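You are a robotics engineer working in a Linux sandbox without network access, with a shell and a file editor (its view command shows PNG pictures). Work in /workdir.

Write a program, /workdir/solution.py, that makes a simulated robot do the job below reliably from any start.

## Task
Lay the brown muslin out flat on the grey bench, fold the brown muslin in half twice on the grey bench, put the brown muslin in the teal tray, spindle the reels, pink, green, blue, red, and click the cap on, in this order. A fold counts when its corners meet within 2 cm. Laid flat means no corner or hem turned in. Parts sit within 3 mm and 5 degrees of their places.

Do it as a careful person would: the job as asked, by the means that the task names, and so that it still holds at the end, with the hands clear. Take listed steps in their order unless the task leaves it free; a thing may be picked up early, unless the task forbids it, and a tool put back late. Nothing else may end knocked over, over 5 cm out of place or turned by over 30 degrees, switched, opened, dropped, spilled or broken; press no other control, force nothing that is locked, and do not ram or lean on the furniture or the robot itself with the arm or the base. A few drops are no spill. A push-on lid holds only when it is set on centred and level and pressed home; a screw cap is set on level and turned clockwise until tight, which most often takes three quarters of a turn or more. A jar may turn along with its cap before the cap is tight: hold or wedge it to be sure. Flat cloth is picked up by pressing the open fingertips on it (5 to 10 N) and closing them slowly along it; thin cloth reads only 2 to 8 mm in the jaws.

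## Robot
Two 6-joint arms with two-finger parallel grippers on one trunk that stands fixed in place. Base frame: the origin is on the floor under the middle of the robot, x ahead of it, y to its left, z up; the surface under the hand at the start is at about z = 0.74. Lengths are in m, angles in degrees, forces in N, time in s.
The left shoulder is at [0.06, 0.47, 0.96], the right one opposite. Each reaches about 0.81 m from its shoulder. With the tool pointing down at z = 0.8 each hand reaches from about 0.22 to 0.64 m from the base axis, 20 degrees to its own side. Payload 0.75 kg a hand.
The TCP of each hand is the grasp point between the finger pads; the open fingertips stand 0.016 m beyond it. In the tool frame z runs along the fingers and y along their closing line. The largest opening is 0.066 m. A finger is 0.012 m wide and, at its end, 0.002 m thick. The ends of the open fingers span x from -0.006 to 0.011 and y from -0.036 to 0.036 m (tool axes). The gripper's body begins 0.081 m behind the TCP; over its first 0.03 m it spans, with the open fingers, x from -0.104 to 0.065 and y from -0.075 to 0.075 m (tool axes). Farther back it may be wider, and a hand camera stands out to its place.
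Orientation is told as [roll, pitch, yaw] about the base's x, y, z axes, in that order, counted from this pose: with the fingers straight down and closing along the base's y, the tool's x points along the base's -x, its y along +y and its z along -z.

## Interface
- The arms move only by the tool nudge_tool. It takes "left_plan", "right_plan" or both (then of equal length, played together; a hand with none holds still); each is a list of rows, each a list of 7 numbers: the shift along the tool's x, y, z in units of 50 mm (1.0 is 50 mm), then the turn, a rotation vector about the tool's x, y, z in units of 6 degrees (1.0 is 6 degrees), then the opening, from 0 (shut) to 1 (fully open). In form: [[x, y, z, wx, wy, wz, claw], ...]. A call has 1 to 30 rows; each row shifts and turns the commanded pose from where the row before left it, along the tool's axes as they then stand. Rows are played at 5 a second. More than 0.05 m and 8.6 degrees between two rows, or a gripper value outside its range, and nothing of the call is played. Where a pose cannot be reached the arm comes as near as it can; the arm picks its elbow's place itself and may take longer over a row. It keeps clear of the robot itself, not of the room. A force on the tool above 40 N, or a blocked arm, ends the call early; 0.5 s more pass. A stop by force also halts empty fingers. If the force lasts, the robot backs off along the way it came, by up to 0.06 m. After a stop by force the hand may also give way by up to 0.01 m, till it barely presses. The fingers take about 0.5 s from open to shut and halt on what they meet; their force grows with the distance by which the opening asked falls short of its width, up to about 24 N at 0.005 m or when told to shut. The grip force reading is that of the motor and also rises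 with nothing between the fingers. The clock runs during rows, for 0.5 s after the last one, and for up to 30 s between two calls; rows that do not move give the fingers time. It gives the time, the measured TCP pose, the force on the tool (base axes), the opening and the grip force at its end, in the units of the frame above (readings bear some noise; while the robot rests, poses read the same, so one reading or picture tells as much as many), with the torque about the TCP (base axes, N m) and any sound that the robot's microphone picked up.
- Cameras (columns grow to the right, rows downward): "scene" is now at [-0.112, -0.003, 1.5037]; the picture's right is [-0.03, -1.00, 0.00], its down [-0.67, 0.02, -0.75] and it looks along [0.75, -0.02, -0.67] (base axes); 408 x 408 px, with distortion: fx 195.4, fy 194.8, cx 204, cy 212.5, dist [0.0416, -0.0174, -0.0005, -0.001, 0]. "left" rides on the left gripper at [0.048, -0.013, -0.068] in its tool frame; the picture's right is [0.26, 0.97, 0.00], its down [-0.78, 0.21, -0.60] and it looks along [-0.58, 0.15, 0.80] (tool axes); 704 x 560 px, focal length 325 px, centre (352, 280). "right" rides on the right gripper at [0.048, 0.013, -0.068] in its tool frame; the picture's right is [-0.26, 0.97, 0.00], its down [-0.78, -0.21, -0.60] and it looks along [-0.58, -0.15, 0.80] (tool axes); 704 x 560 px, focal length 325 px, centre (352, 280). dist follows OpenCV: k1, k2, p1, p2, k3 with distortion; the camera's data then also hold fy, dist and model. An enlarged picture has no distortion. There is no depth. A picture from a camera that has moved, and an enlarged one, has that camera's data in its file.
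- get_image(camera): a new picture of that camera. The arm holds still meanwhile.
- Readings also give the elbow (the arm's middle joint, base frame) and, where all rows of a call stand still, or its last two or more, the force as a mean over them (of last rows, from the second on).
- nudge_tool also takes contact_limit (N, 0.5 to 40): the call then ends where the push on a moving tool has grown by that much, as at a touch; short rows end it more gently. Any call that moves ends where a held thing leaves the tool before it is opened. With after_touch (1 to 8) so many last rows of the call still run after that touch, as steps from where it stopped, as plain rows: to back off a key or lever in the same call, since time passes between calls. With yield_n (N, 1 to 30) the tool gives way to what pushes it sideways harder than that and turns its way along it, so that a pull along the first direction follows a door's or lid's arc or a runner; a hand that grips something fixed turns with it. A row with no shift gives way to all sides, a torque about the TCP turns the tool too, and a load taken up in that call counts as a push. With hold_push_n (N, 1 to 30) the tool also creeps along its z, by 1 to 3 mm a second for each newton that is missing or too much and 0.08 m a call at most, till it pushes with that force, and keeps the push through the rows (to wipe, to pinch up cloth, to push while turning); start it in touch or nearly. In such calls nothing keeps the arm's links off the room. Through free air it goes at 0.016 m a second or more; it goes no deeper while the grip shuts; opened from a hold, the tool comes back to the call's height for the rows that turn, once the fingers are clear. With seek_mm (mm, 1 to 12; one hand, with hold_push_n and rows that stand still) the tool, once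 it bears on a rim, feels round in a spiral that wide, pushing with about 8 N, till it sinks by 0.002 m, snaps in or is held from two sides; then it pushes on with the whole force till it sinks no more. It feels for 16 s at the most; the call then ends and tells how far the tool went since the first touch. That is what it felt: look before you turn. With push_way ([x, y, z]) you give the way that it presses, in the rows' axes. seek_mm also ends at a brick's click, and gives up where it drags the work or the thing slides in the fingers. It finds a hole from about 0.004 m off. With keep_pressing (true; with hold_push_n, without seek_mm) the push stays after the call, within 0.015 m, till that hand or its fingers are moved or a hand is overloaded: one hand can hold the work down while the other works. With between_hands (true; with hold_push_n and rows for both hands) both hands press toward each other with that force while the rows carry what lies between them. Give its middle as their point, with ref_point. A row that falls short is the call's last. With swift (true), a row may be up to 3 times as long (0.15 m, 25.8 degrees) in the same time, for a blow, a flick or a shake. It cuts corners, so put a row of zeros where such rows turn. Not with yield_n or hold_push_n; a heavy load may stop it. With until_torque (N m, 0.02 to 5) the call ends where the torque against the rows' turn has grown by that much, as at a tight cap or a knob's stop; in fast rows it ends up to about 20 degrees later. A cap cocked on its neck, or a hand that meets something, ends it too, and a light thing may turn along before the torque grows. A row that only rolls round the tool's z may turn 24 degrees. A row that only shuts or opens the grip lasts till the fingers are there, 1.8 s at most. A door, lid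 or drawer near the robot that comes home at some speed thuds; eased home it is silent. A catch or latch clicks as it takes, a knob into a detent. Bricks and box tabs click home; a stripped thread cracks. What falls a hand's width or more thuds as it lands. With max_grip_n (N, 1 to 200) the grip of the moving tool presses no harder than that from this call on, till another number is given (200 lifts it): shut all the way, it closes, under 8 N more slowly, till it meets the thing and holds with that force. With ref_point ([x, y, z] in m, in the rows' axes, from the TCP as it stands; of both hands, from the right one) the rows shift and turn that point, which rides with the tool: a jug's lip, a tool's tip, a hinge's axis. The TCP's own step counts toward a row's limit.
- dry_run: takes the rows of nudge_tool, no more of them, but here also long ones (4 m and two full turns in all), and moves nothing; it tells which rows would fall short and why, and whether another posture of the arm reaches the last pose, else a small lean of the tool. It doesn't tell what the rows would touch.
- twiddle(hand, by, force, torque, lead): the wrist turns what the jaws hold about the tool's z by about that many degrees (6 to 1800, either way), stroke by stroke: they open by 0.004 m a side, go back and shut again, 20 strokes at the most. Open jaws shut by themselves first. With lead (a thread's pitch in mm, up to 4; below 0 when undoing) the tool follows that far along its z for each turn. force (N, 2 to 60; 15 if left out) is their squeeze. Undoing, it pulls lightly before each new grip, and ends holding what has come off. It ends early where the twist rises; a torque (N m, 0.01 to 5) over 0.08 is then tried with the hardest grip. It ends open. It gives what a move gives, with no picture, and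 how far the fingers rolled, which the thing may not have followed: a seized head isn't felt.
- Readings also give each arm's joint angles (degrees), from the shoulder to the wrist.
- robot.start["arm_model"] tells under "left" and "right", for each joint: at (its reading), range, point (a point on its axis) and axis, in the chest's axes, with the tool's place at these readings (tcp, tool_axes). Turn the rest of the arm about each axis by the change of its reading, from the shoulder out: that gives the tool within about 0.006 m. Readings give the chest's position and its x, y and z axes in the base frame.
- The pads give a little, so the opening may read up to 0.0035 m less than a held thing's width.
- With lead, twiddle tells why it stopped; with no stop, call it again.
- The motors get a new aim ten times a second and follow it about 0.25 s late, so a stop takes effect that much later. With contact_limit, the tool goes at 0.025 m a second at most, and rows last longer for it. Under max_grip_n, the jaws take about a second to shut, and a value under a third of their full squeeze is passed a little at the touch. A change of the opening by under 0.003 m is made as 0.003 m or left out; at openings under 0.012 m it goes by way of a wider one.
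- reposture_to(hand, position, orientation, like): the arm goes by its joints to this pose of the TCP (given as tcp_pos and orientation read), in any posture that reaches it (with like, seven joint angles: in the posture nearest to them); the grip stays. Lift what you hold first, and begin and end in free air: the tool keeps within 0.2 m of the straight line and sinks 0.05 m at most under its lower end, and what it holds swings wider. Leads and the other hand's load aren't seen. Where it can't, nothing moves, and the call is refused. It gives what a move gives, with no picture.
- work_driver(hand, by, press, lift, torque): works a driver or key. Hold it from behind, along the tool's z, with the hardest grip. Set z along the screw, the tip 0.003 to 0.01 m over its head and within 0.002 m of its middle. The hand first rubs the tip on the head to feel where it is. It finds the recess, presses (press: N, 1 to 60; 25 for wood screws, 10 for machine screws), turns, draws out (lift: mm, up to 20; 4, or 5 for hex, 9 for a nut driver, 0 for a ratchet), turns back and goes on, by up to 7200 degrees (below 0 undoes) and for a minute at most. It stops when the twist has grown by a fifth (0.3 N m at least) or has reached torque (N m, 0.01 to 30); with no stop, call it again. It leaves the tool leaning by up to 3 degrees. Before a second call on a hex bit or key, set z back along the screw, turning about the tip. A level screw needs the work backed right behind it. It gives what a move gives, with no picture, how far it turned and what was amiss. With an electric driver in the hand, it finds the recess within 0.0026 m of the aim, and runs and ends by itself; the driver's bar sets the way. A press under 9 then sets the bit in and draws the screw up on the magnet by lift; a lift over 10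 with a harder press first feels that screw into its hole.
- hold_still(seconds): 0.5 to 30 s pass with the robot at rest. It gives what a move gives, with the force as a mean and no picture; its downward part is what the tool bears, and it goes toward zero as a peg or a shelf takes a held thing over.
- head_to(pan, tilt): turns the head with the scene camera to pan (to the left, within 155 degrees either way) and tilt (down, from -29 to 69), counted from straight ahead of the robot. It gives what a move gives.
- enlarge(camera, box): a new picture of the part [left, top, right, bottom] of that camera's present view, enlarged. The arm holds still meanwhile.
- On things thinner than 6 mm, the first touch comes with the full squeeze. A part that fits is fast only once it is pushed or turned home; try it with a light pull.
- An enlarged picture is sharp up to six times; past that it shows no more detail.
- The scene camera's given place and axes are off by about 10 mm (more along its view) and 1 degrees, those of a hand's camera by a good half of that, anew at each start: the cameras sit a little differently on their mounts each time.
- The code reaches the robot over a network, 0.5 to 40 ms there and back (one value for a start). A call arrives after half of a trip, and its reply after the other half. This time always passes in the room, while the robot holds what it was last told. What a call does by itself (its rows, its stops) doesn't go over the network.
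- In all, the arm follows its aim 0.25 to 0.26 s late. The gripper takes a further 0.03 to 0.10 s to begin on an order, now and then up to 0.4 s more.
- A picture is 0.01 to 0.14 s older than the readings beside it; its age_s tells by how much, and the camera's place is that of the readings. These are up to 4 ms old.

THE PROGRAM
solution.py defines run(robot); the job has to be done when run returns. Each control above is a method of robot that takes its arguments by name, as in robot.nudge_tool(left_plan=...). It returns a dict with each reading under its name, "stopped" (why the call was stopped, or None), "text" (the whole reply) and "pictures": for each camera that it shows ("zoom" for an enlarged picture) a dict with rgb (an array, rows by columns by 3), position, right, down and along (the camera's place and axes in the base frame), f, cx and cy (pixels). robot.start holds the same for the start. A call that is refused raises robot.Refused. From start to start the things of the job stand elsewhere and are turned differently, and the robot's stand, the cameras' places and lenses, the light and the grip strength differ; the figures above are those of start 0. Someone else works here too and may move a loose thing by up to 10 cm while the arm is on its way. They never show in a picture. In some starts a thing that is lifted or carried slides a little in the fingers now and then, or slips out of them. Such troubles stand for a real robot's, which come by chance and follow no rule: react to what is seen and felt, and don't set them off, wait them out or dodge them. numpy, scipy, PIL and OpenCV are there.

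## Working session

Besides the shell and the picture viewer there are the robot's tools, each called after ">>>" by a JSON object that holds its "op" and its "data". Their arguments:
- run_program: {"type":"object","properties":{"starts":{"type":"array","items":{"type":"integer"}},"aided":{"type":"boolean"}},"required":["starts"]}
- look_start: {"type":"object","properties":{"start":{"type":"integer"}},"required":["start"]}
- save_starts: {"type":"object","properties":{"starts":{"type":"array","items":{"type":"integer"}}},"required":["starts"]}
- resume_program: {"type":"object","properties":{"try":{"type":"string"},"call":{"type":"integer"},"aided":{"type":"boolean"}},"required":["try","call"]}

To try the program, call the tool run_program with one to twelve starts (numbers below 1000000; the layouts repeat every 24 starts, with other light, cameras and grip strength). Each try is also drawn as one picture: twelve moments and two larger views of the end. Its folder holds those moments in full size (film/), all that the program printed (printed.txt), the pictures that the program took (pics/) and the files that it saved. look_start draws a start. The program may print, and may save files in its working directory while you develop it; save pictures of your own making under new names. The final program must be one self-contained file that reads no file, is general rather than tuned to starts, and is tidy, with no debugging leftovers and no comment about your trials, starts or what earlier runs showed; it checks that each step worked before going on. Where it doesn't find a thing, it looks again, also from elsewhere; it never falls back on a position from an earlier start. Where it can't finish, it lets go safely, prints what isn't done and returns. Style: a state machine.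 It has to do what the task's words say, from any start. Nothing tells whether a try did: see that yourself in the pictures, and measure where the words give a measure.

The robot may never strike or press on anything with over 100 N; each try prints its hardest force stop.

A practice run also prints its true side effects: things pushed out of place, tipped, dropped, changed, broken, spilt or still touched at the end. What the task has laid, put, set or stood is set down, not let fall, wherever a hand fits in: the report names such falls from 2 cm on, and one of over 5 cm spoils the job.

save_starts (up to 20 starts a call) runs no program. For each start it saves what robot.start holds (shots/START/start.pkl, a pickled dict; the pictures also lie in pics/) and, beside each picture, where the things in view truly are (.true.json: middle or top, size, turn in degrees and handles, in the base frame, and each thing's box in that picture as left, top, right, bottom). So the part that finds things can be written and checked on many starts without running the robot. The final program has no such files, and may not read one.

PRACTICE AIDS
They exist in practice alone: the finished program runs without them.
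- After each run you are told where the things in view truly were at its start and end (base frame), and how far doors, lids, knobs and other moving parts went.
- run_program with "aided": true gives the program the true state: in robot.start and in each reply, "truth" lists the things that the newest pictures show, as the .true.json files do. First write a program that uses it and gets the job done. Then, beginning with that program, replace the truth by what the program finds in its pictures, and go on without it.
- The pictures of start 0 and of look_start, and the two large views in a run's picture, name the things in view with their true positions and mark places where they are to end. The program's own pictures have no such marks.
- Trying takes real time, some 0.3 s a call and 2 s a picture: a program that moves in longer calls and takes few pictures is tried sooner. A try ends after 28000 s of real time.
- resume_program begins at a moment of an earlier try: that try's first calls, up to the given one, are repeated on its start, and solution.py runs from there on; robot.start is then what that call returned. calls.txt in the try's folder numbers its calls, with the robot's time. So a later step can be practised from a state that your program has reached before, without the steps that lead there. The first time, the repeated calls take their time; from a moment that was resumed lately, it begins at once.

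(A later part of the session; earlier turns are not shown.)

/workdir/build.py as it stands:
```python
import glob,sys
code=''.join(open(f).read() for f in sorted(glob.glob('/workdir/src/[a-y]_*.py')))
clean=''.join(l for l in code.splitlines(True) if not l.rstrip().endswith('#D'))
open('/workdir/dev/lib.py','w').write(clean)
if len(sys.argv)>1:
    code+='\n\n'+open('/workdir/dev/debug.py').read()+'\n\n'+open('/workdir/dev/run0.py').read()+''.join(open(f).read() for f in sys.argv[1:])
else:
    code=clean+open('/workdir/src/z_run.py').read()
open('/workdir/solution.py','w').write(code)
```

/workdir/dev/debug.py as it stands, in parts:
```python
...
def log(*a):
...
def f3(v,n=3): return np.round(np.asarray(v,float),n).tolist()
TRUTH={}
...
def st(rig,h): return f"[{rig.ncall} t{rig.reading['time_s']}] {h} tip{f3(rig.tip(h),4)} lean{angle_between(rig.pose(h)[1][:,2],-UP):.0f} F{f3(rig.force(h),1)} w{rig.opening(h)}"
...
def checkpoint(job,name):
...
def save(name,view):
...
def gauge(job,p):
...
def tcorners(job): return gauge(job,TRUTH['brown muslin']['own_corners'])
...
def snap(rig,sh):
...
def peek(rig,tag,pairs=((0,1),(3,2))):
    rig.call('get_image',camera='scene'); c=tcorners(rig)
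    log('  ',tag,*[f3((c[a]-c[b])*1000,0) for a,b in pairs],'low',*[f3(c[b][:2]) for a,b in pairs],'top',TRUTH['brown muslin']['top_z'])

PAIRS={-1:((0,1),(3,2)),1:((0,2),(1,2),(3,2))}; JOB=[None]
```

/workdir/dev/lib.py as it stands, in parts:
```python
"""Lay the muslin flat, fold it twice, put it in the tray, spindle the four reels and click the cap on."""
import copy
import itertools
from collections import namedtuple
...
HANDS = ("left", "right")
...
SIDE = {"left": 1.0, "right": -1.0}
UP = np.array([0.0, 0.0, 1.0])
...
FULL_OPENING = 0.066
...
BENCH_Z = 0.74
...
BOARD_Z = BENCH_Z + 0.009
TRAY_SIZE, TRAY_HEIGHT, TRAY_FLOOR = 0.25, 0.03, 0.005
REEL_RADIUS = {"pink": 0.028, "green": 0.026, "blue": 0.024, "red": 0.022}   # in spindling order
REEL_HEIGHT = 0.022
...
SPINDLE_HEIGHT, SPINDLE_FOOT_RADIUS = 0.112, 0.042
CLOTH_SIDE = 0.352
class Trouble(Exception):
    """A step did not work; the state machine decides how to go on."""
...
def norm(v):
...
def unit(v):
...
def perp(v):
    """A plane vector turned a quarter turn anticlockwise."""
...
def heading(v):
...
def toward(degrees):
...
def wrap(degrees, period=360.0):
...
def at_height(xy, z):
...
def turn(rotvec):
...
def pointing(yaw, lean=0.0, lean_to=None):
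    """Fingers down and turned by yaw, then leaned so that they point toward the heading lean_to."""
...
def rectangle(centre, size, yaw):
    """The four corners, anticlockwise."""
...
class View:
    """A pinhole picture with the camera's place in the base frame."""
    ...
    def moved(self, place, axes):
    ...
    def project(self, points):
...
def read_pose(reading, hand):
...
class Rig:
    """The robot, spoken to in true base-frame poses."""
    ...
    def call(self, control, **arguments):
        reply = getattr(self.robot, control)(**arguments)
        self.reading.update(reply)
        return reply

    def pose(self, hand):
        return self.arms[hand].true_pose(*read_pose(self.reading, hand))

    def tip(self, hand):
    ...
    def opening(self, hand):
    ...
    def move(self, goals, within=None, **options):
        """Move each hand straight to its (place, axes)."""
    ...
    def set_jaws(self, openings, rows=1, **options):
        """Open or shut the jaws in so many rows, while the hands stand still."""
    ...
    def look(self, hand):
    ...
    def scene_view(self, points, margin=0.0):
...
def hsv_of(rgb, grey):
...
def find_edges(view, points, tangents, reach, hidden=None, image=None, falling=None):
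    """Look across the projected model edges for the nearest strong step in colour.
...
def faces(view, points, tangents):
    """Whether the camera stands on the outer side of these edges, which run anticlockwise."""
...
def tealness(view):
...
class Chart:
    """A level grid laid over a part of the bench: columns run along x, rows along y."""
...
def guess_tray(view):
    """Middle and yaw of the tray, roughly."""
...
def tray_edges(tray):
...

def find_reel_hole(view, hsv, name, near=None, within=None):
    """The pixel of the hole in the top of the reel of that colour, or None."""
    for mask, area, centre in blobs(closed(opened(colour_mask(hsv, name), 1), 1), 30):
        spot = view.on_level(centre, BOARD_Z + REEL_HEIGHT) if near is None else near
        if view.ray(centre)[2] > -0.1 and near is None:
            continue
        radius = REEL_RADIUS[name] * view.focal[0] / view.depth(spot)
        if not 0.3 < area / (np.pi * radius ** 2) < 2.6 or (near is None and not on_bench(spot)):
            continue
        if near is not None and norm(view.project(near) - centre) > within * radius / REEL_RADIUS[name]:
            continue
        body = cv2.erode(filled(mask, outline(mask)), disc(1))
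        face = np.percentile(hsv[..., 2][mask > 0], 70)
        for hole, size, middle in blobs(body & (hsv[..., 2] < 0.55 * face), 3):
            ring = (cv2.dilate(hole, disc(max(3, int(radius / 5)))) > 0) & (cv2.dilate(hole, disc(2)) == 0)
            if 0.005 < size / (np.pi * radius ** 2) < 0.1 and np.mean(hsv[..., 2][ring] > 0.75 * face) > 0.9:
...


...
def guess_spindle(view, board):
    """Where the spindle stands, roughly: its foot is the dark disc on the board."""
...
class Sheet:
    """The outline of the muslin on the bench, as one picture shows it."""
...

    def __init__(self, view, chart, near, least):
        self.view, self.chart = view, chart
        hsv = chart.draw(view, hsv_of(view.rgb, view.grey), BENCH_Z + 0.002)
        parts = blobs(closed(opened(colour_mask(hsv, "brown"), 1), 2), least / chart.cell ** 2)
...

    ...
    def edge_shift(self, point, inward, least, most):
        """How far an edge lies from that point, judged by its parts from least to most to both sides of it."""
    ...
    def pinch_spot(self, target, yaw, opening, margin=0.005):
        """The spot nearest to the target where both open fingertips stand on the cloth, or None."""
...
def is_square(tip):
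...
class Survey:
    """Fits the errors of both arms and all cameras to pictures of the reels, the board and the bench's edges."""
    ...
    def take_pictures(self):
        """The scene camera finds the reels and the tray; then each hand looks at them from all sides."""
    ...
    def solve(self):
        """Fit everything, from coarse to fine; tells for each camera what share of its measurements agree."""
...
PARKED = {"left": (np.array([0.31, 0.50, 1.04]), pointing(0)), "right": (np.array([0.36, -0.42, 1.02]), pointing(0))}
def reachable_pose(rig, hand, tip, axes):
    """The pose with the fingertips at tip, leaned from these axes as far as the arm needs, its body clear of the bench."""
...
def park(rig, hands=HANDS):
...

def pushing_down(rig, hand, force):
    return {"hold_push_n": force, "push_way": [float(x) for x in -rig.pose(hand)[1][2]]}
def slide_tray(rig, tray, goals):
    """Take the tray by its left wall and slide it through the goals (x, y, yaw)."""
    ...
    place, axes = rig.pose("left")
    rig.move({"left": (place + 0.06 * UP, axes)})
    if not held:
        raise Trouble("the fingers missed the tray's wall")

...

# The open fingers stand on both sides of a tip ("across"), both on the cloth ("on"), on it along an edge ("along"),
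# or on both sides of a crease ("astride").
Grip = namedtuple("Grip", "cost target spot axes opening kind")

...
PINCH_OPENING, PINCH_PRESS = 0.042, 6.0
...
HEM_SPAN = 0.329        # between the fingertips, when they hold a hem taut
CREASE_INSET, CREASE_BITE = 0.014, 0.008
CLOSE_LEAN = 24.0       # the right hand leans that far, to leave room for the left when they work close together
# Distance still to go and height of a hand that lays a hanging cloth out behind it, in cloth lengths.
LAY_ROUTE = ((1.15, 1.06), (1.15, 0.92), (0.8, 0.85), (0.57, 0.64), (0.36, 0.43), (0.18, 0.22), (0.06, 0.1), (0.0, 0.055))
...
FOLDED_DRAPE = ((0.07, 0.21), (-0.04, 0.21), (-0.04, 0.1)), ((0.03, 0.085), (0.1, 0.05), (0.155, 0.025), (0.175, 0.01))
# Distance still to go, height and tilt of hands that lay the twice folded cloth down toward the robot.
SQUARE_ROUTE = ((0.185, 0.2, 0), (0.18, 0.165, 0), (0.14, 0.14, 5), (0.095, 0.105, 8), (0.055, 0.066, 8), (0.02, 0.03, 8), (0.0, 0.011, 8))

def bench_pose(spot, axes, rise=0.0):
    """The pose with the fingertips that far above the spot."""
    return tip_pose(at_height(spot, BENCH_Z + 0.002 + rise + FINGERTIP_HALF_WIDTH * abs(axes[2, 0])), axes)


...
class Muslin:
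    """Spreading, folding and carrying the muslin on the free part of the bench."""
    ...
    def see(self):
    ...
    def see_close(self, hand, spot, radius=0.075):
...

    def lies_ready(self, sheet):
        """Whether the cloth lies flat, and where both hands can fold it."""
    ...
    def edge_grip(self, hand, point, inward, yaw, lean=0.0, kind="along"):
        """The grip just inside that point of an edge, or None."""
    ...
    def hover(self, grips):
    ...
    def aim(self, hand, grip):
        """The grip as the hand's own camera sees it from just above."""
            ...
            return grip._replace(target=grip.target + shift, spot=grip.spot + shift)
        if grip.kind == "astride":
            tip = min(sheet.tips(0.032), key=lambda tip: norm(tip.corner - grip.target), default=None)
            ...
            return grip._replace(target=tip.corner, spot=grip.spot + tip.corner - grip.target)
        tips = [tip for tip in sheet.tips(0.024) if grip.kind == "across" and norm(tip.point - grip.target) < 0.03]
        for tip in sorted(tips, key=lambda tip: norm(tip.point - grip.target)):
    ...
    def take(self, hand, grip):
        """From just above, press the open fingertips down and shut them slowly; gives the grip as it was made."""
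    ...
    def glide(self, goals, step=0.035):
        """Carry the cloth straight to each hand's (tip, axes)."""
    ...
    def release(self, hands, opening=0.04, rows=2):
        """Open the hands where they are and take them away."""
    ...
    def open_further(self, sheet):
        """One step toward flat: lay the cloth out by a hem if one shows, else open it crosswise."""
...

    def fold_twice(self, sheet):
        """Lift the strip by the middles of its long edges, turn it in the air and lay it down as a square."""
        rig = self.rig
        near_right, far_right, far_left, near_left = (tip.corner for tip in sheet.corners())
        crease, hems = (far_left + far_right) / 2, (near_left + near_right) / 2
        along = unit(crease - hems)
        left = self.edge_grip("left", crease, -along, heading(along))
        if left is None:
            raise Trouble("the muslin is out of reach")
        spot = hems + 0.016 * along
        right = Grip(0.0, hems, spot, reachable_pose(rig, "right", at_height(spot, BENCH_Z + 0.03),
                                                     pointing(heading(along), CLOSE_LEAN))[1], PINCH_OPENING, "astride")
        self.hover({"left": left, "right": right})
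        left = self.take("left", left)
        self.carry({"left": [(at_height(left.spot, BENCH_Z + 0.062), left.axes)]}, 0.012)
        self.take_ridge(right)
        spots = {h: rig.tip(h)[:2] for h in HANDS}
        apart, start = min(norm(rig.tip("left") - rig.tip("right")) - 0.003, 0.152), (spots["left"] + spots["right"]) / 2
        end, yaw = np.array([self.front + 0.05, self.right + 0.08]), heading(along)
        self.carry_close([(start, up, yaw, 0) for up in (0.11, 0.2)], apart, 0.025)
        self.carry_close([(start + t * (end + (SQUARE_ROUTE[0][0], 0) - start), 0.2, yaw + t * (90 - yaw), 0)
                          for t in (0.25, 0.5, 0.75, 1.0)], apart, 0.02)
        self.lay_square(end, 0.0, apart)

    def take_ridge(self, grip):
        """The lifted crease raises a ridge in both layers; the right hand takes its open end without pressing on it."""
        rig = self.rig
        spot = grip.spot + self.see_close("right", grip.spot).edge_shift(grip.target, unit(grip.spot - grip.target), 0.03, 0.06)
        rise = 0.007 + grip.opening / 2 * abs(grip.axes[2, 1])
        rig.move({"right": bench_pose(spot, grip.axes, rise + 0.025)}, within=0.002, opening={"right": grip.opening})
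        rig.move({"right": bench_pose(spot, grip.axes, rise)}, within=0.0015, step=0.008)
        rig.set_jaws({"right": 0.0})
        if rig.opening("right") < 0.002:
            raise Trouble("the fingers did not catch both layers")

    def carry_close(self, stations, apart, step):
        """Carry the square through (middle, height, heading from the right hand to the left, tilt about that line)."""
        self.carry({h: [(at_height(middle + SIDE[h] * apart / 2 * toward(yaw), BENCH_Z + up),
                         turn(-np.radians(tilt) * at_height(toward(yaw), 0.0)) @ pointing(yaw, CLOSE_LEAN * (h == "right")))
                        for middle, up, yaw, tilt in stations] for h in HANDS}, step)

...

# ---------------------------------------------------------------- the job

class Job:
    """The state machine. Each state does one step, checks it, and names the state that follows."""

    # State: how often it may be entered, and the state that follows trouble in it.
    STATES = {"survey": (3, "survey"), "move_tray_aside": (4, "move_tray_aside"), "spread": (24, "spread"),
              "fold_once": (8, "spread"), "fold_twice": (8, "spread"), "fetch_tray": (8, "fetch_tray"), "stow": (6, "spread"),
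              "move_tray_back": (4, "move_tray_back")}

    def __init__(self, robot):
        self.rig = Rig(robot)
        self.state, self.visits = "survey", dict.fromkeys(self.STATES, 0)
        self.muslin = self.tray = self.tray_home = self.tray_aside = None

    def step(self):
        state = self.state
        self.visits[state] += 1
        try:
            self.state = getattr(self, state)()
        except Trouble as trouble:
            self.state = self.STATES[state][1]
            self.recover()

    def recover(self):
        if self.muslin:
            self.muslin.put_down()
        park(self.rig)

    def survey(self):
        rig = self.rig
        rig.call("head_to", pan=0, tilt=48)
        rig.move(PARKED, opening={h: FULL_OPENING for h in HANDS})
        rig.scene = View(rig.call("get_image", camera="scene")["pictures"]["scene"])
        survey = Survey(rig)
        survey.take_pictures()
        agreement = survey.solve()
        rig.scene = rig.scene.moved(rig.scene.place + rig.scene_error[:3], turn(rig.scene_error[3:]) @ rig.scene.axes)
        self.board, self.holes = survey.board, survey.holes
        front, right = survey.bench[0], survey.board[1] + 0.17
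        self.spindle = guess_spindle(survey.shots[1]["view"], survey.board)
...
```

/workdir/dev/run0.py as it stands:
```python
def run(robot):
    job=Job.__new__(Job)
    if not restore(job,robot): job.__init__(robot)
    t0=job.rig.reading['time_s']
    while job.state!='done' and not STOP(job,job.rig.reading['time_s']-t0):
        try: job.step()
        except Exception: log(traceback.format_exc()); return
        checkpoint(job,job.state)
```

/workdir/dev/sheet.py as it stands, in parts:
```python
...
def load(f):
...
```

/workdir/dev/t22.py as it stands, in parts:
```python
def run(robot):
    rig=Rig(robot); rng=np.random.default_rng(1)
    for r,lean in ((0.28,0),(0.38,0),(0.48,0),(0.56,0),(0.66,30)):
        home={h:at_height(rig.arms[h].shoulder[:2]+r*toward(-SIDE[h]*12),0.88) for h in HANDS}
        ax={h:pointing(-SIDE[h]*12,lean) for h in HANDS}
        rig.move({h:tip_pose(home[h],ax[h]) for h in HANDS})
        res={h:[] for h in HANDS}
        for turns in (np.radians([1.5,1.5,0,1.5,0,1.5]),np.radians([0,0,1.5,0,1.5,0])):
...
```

View /workdir/view/a.png

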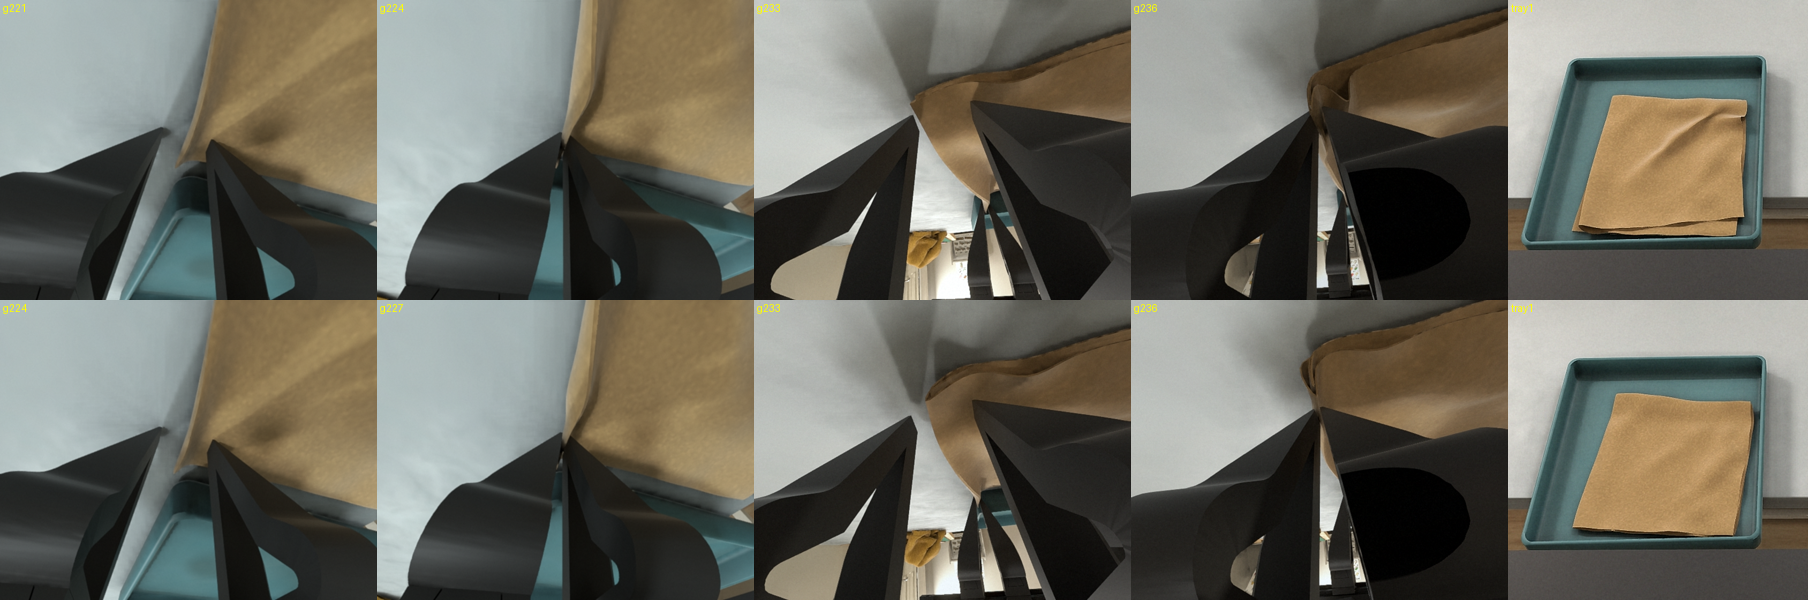

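```bash
cd /workdir && python - <<'E'
p='src/g_muslin.py'; s=open(p).read()
s=s.replace('''# The open fingers stand on both sides of a tip ("across"), both on the cloth ("on"), on it along an edge ("along"),
# or on both sides of a crease ("astride").
''','''# The open fingers stand on both sides of a tip ("across"), both on the cloth ("on"), or on it along an edge ("along").
''')
s=s.replace('''CREASE_INSET, CREASE_BITE = 0.014, 0.008
CLOSE_LEAN = 24.0       # the right hand leans that far, to leave room for the left when they work close together
''','''CLOSE_SPAN = 0.152      # between the fingertips, when they hold the second crease
CLOSE_LEAN = 24.0       # the right hand then leans that far, to leave room for the left
FOUR_LAYERS = 0.002     # the least that they read in the jaws
''')
i=s.index('# Distance still to go, height and tilt'); j=s.index('\n\n\ndef bench_pose')
s=s[:i]+'''# The same for the twice folded cloth, at the bench's edge and at the tray's wall, with the tilt of the right hand.
SQUARE_DRAPE = ((-0.035, 0.2, 0), (-0.035, 0.1, 0)), ((0.03, 0.088, 0), (0.1, 0.05, -12), (0.15, 0.025, -25), (0.172, 0.011, -25))
TRAY_DRAPE = ((-0.035, 0.23, 0), (-0.035, 0.13, 0)), ((0.03, 0.118, 0), (0.1, 0.08, 0), (0.16, 0.043, 0), (0.19, 0.016, 0))'''+s[j:]
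i=s.index('        if grip.kind == "astride":'); j=s.index('        tips = [tip for tip in sheet.tips(0.024)')
s=s[:i]+s[j:]
s=s.replace('''    def lies_ready(self, sheet):''','''    def see_in_tray(self, tray):
        corners = rectangle(tray[:2], np.full(2, TRAY_SIZE - 0.008), tray[2])
        view = self.rig.scene_view(at_height(corners, BENCH_Z), 0.02)
        sheet = Sheet(view, Chart(corners.min(0), corners.max(0), 0.001), tray, 0.004, TRAY_FLOOR)
        snap(self.rig, sheet)  #D
        return sheet

    @staticmethod
    def is_folded(sheet, times):
        """Whether the outline is that of the cloth folded so many times, edge on edge, with its crease across the bench."""
        tips = sheet.corners()
        over = np.array([norm(a.corner - b.corner) for a, b in zip(tips, tips[1:] + tips[:1])]) - np.tile(
            [CLOTH_SIDE / 2, CLOTH_SIDE / times], 2)
        log('   folded', times, f3(over * 1000, 0), f3(sheet.share * 2 ** times, 2))  #D
        return all(map(is_square, tips)) and -0.016 < over.min() and over.max() < 0.012 and sheet.share * 2 ** times < 1.1

    def lies_ready(self, sheet):''')
i=s.index('    def fold_twice(self, sheet):')
s=s[:i]+'''    def fold_twice(self, sheet):
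        """Lift the strip by the middles of its long edges, turn it in the air and lay it down as a square."""
        near_right, far_right, far_left, near_left = (tip.corner for tip in sheet.corners())
        crease, hems = (far_left + far_right) / 2, (near_left + near_right) / 2
        along = unit(crease - hems)
        left = self.edge_grip("left", crease, -along, heading(along))
        if left is None:
            raise Trouble("the muslin is out of reach")
        right = self.close_grip("right", hems, 0.016 * along, heading(along), PINCH_OPENING)
        self.hover({"left": left, "right": right})
        left = self.take("left", left)
        self.carry({"left": [(at_height(left.spot, BENCH_Z + 0.062), left.axes)]}, 0.012)
        self.take_ridge("right", right, self.see_close("right", right.spot).edge_shift(hems, along, 0.03, 0.06), 0.007)
        checkpoint(JOB[0], 'gripped2')  #D
        self.drape_square(((0.0, 0.11), (0.0, 0.2)), np.array([self.front, self.right + 0.088]), SQUARE_DRAPE)

    def lay_in_tray(self, sheet, tray):
        """Lift the square by the ends of its crease and lay it in the tray, which stands beside it."""
        _, far_right, far_left, _ = (tip.corner for tip in sheet.corners())
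        along = unit(far_left - far_right)
        grips = {h: self.close_grip(h, corner, 0.007 * perp(along) - SIDE[h] * 0.018 * along, heading(along), 0.03)
                 for h, corner in (("left", far_left), ("right", far_right))}
        self.hover(grips)
        for hand, grip in grips.items():
            near, inward = self.see_close(hand, grip.target), -SIDE[hand] * along
            self.take_ridge(hand, grip, near.edge_shift(grip.target + 0.025 * inward, perp(along), 0.0, 0.02)
                            + near.edge_shift(grip.target + 0.04 * perp(along), inward, 0.0, 0.02), 0.003)
            self.carry({hand: [(at_height(self.rig.tip(hand), BENCH_Z + 0.018), grip.axes)]}, 0.012)
        checkpoint(JOB[0], 'gripped3')  #D
        self.drape_square(((0.01, 0.05), (0.05, 0.13), (0.1, 0.23)), tray[:2] - (TRAY_SIZE / 2, 0.015), TRAY_DRAPE)

    def close_grip(self, hand, target, inset, yaw, opening):
        """A grip with both hands close together and turned alike."""
        axes = pointing(yaw, CLOSE_LEAN * (hand == "right"))
        return Grip(0.0, target, target + inset, reachable_pose(self.rig, hand, at_height(target + inset, BENCH_Z + 0.03), axes)[1],
                    opening, "across")

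    def take_ridge(self, hand, grip, shift, rise):
        """Shut the fingers round a fold that stands up, without pressing on it, which would drag the top layer."""
        rig, spot = self.rig, grip.spot + shift
        rise += grip.opening / 2 * abs(grip.axes[2, 1])
        for lower in (0.0, 0.003, 0.006):
            rig.move({hand: bench_pose(spot, grip.axes, rise + 0.022)}, within=0.002, opening={hand: grip.opening})
            rig.move({hand: bench_pose(spot, grip.axes, rise - lower)}, within=0.0015, step=0.008)
            log('  ridge', f3(grip.spot), f3(shift), st(rig, hand))  #D
            rig.set_jaws({hand: 0.0})
            log('  shut', st(rig, hand)); save(f'g{rig.ncall:03d}', rig.look(hand))  #D
            if rig.opening(hand) >= FOUR_LAYERS:
                return
            rig.set_jaws({hand: grip.opening})
        raise Trouble("the fingers did not catch all layers")

    def drape_square(self, lift, edge, route):
        """Lift the cloth by its second crease, hang it before an edge and draw it up over that."""
        left, right = (self.rig.tip(h) for h in HANDS)
        start, yaw, apart = (left + right)[:2] / 2, heading(left - right), min(norm(left - right) - 0.002, CLOSE_SPAN)

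        def carry(stations, step):
            self.carry({h: [(at_height(middle + SIDE[h] * apart / 2 * toward(way), BENCH_Z + up),
                             turn([0.0, -np.radians(tilt), 0.0]) @ pointing(way, CLOSE_LEAN) if h == "right" else pointing(way))
                            for middle, up, way, tilt in stations] for h in HANDS}, step)

        carry([(start + back * perp(toward(yaw)), up, yaw, 0) for back, up in lift], 0.023)
        peek(self.rig, 'lifted', PAIRS[1])  #D
        start, end = start + lift[-1][0] * perp(toward(yaw)), edge + (0.07, 0.0)
        carry([(start + t * (end - start), lift[-1][1], yaw + t * (90 - yaw), 0) for t in (0.25, 0.5, 0.75, 1.0)], 0.022)
        for part, step in zip(route, (0.03, 0.022)):
            carry([(edge + (x, 0.0), up, 90, tilt) for x, up, tilt in part], step)
        self.release(HANDS, 0.03, rows=4)
        peek(self.rig, 'laid', PAIRS[1])  #D

    def take_out_of(self, tray):
        """Lift the cloth off the tray by its nearest part and lay it on the free part of the bench."""
        sheet, rig = self.see_in_tray(tray), self.rig
        spot = sheet.pinch_spot((sheet.middle + tray[:2]) / 2, 0.0, PINCH_OPENING)
        if spot is None:
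            raise Trouble("the muslin in the tray gives no hold")
        grip = Grip(0.0, spot, spot, pointing(0.0), PINCH_OPENING, "on")
        self.hover({"left": grip})
        self.take("left", grip)
        self.glide({"left": (at_height(spot, BENCH_Z + 0.4), grip.axes)})
        self.glide({"left": (at_height(self.place + (0.08, 0.02), BENCH_Z + 0.4), pointing(-45))})
        self.carry({"left": [(at_height(self.place + (0.08, 0.02), BENCH_Z + 0.04), pointing(-45))]})
        self.release(["left"])
'''
s=s.replace('''        sheet, rig = self.see_in_tray(tray), self.rig
''','''        sheet = self.see_in_tray(tray)
''').replace("Lift the cloth off the tray by its nearest part and lay","Lift the cloth off the tray and lay")
open(p,'w').write(s)

p='src/c_vision.py'; s=open(p).read()
s=s.replace("def __init__(self, view, chart, near, least):","def __init__(self, view, chart, near, least, floor=0.0):").replace("hsv_of(view.rgb, view.grey), BENCH_Z + 0.002)","hsv_of(view.rgb, view.grey), BENCH_Z + floor + 0.002)")
s=s.replace('''def find_reel_hole(''','''def find_tray(view):
    """Middle and yaw of the tray, by the rims of the walls whose inside shows."""
    tray, image = guess_tray(view), tealness(view)
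    for reach in (8, 4, 2):
        points, tangents = tray_edges(tray)
        inner = ~faces(view, points, tangents)
        uv, across, found = find_edges(view, points, tangents, reach, None, image, inner)
        spread, start = np.array([0.01, 0.01, 3.0]), tray
        tray = least_squares(lambda x: np.r_[np.sum((view.project(tray_edges(x)[0]) - uv) * across, 1)[found & inner],
                                             (x - start) / spread], start, x_scale=spread, loss="soft_l1").x
    return np.r_[tray[:2], wrap(tray[2], 90)]


def find_reel_hole(''')
open(p,'w').write(s)

p='src/b_rig.py'; s=open(p).read()
s=s.replace('''        reply = getattr(self.robot, control)(**arguments)
        self.reading.update(reply)
''','''        try:
            reply = getattr(self.robot, control)(**arguments)
        except self.robot.Refused as refusal:
            self.aim = {h: read_pose(self.reading, h) for h in HANDS}
            raise Trouble(f"{control} was refused: {refusal}") from refusal
        self.reading.update(reply)
''')
open(p,'w').write(s)

open('src/y_job.py','w').write('''

# ---------------------------------------------------------------- the job

class Job:
    """The state machine. Each state does or checks one step, and names the state that follows."""

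    # State: how often it may be entered, the state that follows trouble in it, and the first step that is not done in it.
    STATES = {"survey": (3, "survey", 0), "move_tray_aside": (16, "move_tray_aside", 0), "spread": (30, "spread", 0),
              "fold_once": (8, "spread", 1), "fold_twice": (8, "spread", 1), "fetch_tray": (16, "fetch_tray", 2),
              "stow": (8, "check_tray", 2), "check_tray": (12, "check_tray", 2), "move_tray_back": (6, "move_tray_back", 3)}
    STEPS = ("laying the muslin flat", "folding it twice", "putting it in the tray", "putting the tray back",
             "spindling the reels", "clicking the cap on")

    def __init__(self, robot):
        self.rig = Rig(robot)
        self.state, self.visits = "survey", dict.fromkeys(self.STATES, 0)
        self.muslin = self.tray = self.tray_home = None
        self.trouble = None

    def step(self):
        state = self.state
        most, fallback, _ = self.STATES[state]
        self.visits[state] += 1
        if self.visits[state] > most:
            self.give_up()
            return
        try:
            self.state = getattr(self, state)()
        except Trouble as trouble:
            log('TROUBLE', state, trouble)  #D
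            self.state, self.trouble = fallback, trouble
            self.let_go()

    def let_go(self):
        """Set down what the hands hold and take them away, as far as that can be done."""
        for action in ([self.muslin.put_down] if self.muslin else []) + [lambda: withdraw(self.rig)]:
            with contextlib.suppress(Trouble):
                action()

    def give_up(self):
        self.let_go()
        print(f"Gave up in '{self.state}' ({self.trouble}). Not done:", "; ".join(self.STEPS[self.STATES[self.state][2]:]))
        self.state = "done"

    # -- getting ready

    def survey(self):
        rig = self.rig
        rig.call("head_to", pan=0, tilt=48)
        rig.move(PARKED, opening={h: FULL_OPENING for h in HANDS})
        rig.scene = View(rig.call("get_image", camera="scene")["pictures"]["scene"])
        survey = Survey(rig)
        survey.take_pictures()
        agreement = survey.solve()
        log(agreement, survey.board, survey.tray, survey.bench)  #D
        rig.scene = rig.scene.moved(rig.scene.place + rig.scene_error[:3], turn(rig.scene_error[3:]) @ rig.scene.axes)
        self.board, self.holes = survey.board, survey.holes
        rig.board = survey.board  #D
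        front, right = survey.bench[0], survey.board[1] + 0.17
        self.spindle = guess_spindle(survey.shots[1]["view"], survey.board)
        posts = [(*self.spindle, 0.008, BOARD_Z + SPINDLE_HEIGHT), (*self.spindle, SPINDLE_FOOT_RADIUS, BOARD_Z + 0.013)]
        posts += [(*hole[:2], REEL_RADIUS[name] + 0.003, BOARD_Z + 0.029) for name, hole in survey.holes.items()]
        self.muslin = Muslin(rig, front, right, posts)
        return "move_tray_aside"

    def tray_is_at(self, place):
        zone = at_height([[0.2, -0.1], [0.2, 0.75], [0.75, 0.2]], BENCH_Z)
        self.tray = find_tray(self.rig.scene_view(zone))
        log('  tray', f3(self.tray), 'true', f3(gauge(self, TRUTH['teal tray']['centre'])) if TRUTH else '')  #D
        return norm((self.tray - place)[:2]) < 0.012 and abs(self.tray[2] - place[2]) < 6

    def move_tray_aside(self):
        """The tray stands where the muslin is to lie, so it is slid out of the way for a while."""
        aside = np.array([self.muslin.front + 0.135, self.muslin.right + 0.67, 0.0])
        if self.tray_is_at(aside):
            return "spread"
        tray, rest = self.tray, aside[1] - self.tray[1]
        slide_tray(self.rig, tray, [np.array([aside[0], tray[1] + share * rest, turned * tray[2]])
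                                    for share, turned in ((0.12, 0.5), (0.33, 0.0), (1.0, 0.0))])
        self.tray_home = tray if self.tray_home is None else self.tray_home
        return "move_tray_aside"

    # -- the muslin

    def spread(self):
        sheet = self.muslin.see()
        if self.muslin.lies_ready(sheet):
            return "fold_once"
        self.trouble = "the muslin does not lie flat"
        self.muslin.open_further(sheet)
        return "spread"

    def fold_once(self):
        sheet = self.muslin.see()
        if not self.muslin.lies_ready(sheet):
            raise Trouble("the muslin no longer lies flat")
        self.muslin.fold_once(sheet)
        return "fold_twice"

    def fold_twice(self):
        sheet = self.muslin.see()
        if not self.muslin.is_folded(sheet, 1):
            raise Trouble("the corners of the first fold do not meet")
        self.muslin.fold_twice(sheet)
        return "fetch_tray"

    def fetch_tray(self):
        """Both hands reach the tray only close beside the folded muslin."""
        sheet = self.muslin.see()
        if not self.muslin.is_folded(sheet, 2):
            self.trouble = "the corners of the second fold do not meet"
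            return "move_tray_aside"
        beside = np.array([TRAY_WITHIN_REACH, sheet.edge[:, 1].max() + TRAY_SIZE / 2 + 0.01, 0.0])
        if self.tray_is_at(beside):
            return "stow"
        slide_tray(self.rig, self.tray, [beside])
        return "fetch_tray"

    def stow(self):
        self.muslin.lay_in_tray(self.muslin.see(), self.tray)
        return "check_tray"

    def check_tray(self):
        self.tray_is_at(self.tray)
        try:
            sheet = self.muslin.see_in_tray(self.tray)
        except Trouble:
            return "fetch_tray"
        if self.muslin.is_folded(sheet, 2):
            return "move_tray_back"
        self.trouble = "the muslin does not lie folded in the tray"
        self.muslin.take_out_of(self.tray)
        return "check_tray"

    def move_tray_back(self):
        if self.tray_is_at(self.tray_home):
            log('home', f3(tcorners(self.rig)) if TRUTH else '')  #D
            return "done"
        slide_tray(self.rig, self.tray, [self.tray_home])
        return "move_tray_back"
''')
p='src/a_geometry.py'; s=open(p).read()
s=s.replace("import copy\n","import contextlib\nimport copy\n")
s=s.replace("REEL_RADIUS = {","TRAY_WITHIN_REACH = 0.34                        # x of the tray's middle, when both hands are to reach into it\nREEL_RADIUS = {")
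open(p,'w').write(s)
p='src/e_handling.py'; s=open(p).read()
s=s.replace('''def pushing_down(''','''def withdraw(rig):
    """Open and park both hands, by way of their joints if there is no straight way."""
    rig.set_jaws({h: max(rig.opening(h), 0.03) for h in HANDS})
    for hand in HANDS:
        try:
            park(rig, [hand])
        except Trouble:
            place, axes = rig.pose(hand)
            rig.move({hand: (at_height(place, max(place[2], 0.98)), axes)})
            rig.call("reposture_to", hand=hand, position=[float(x) for x in PARKED[hand][0]], orientation=[0.0, 0.0, 0.0])
            rig.aim[hand], rig.lead[hand] = read_pose(rig.reading, hand), np.zeros(6)


def pushing_down(''')
s=s.replace('''    rig.move({"left": (place + 0.06 * UP, axes)})
    if not held''','''    rig.move({"left": (place + 0.06 * UP, axes)})
    park(rig)
    if not held''')
open(p,'w').write(s)
open('src/z_run.py','w').write('''

def run(robot):
    job = Job(robot)
    while job.state != "done":
        job.step()
''')
p='dev/debug.py'; s=open(p).read()
s=s.replace("    rig.call('get_image',camera='scene'); c=tcorners(rig)","    if not TRUTH: return\n    rig.call('get_image',camera='scene'); c=tcorners(rig)")
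open(p,'w').write(s)
E
cat > dev/t40.py <<'E'
def STOP(job,t): return t>520
E
python build.py dev/t40.py; export OMP_NUM_THREADS=1; cat > /tmp/ft.py <<'E'
import pickle,glob
exec(open('/workdir/dev/lib.py').read())
for f in ['runs/105_start14/tray1.pkl','runs/105_start14/tray2.pkl','runs/109_start14/tray1.pkl']:
    d,T=pickle.load(open('/workdir/'+f,'rb')); v=View.__new__(View); v.__dict__=d
    t=find_tray(v); print(np.round(t,3),T['teal tray']['centre'],T['teal tray'].get('yaw'))
    c=rectangle(t[:2], np.full(2, TRAY_SIZE - 0.008), t[2])
    sh=Sheet(v, Chart(c.min(0), c.max(0), 0.001), t, 0.004, TRAY_FLOOR)
    tips=sh.corners(); print(sh.share,[round(norm(a.corner-b.corner),3) for a,b in zip(tips,tips[1:]+tips[:1])],[is_square(t) for t in tips],Muslin.is_folded(sh,2))
E
python /tmp/ft.py; python -m pyflakes dev/lib.py
```

```text
[ 0.409  0.196 -1.337] [0.409, 0.195, 0.755] -91.0
0.26083096590909094 [0.176, 0.174, 0.176, 0.178] [np.True_, np.False_, False, np.True_] False
[ 0.426  0.322 -0.522] [0.426, 0.324, 0.755] -91.0
0.26274373708677684 [0.179, 0.18, 0.178, 0.178] [np.True_, np.False_, np.True_, np.True_] False
[0.338 0.196 1.36 ] [0.338, 0.195, 0.755] -89.0
0.25867607179752067 [0.178, 0.173, 0.184, 0.18] [np.True_, np.True_, np.True_, np.True_] True
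python3.13: No module named pyflakes
```

```bash
cd /workdir && python - <<'E'
p='src/g_muslin.py'; s=open(p).read()
s=s.replace("        return all(map(is_square, tips)) and -0.016 < over.min() and over.max() < 0.012 and sheet.share * 2 ** times < 1.1",
"        return (all(abs(tip.angle - 90) < 22 and tip.blunt < 0.014 for tip in tips) and -0.016 < over.min()\n                and over.max() < 0.013 and sheet.share * 2 ** times < 1.12)")
open(p,'w').write(s)
E
python build.py dev/t40.py
```

```text
(no output)
```

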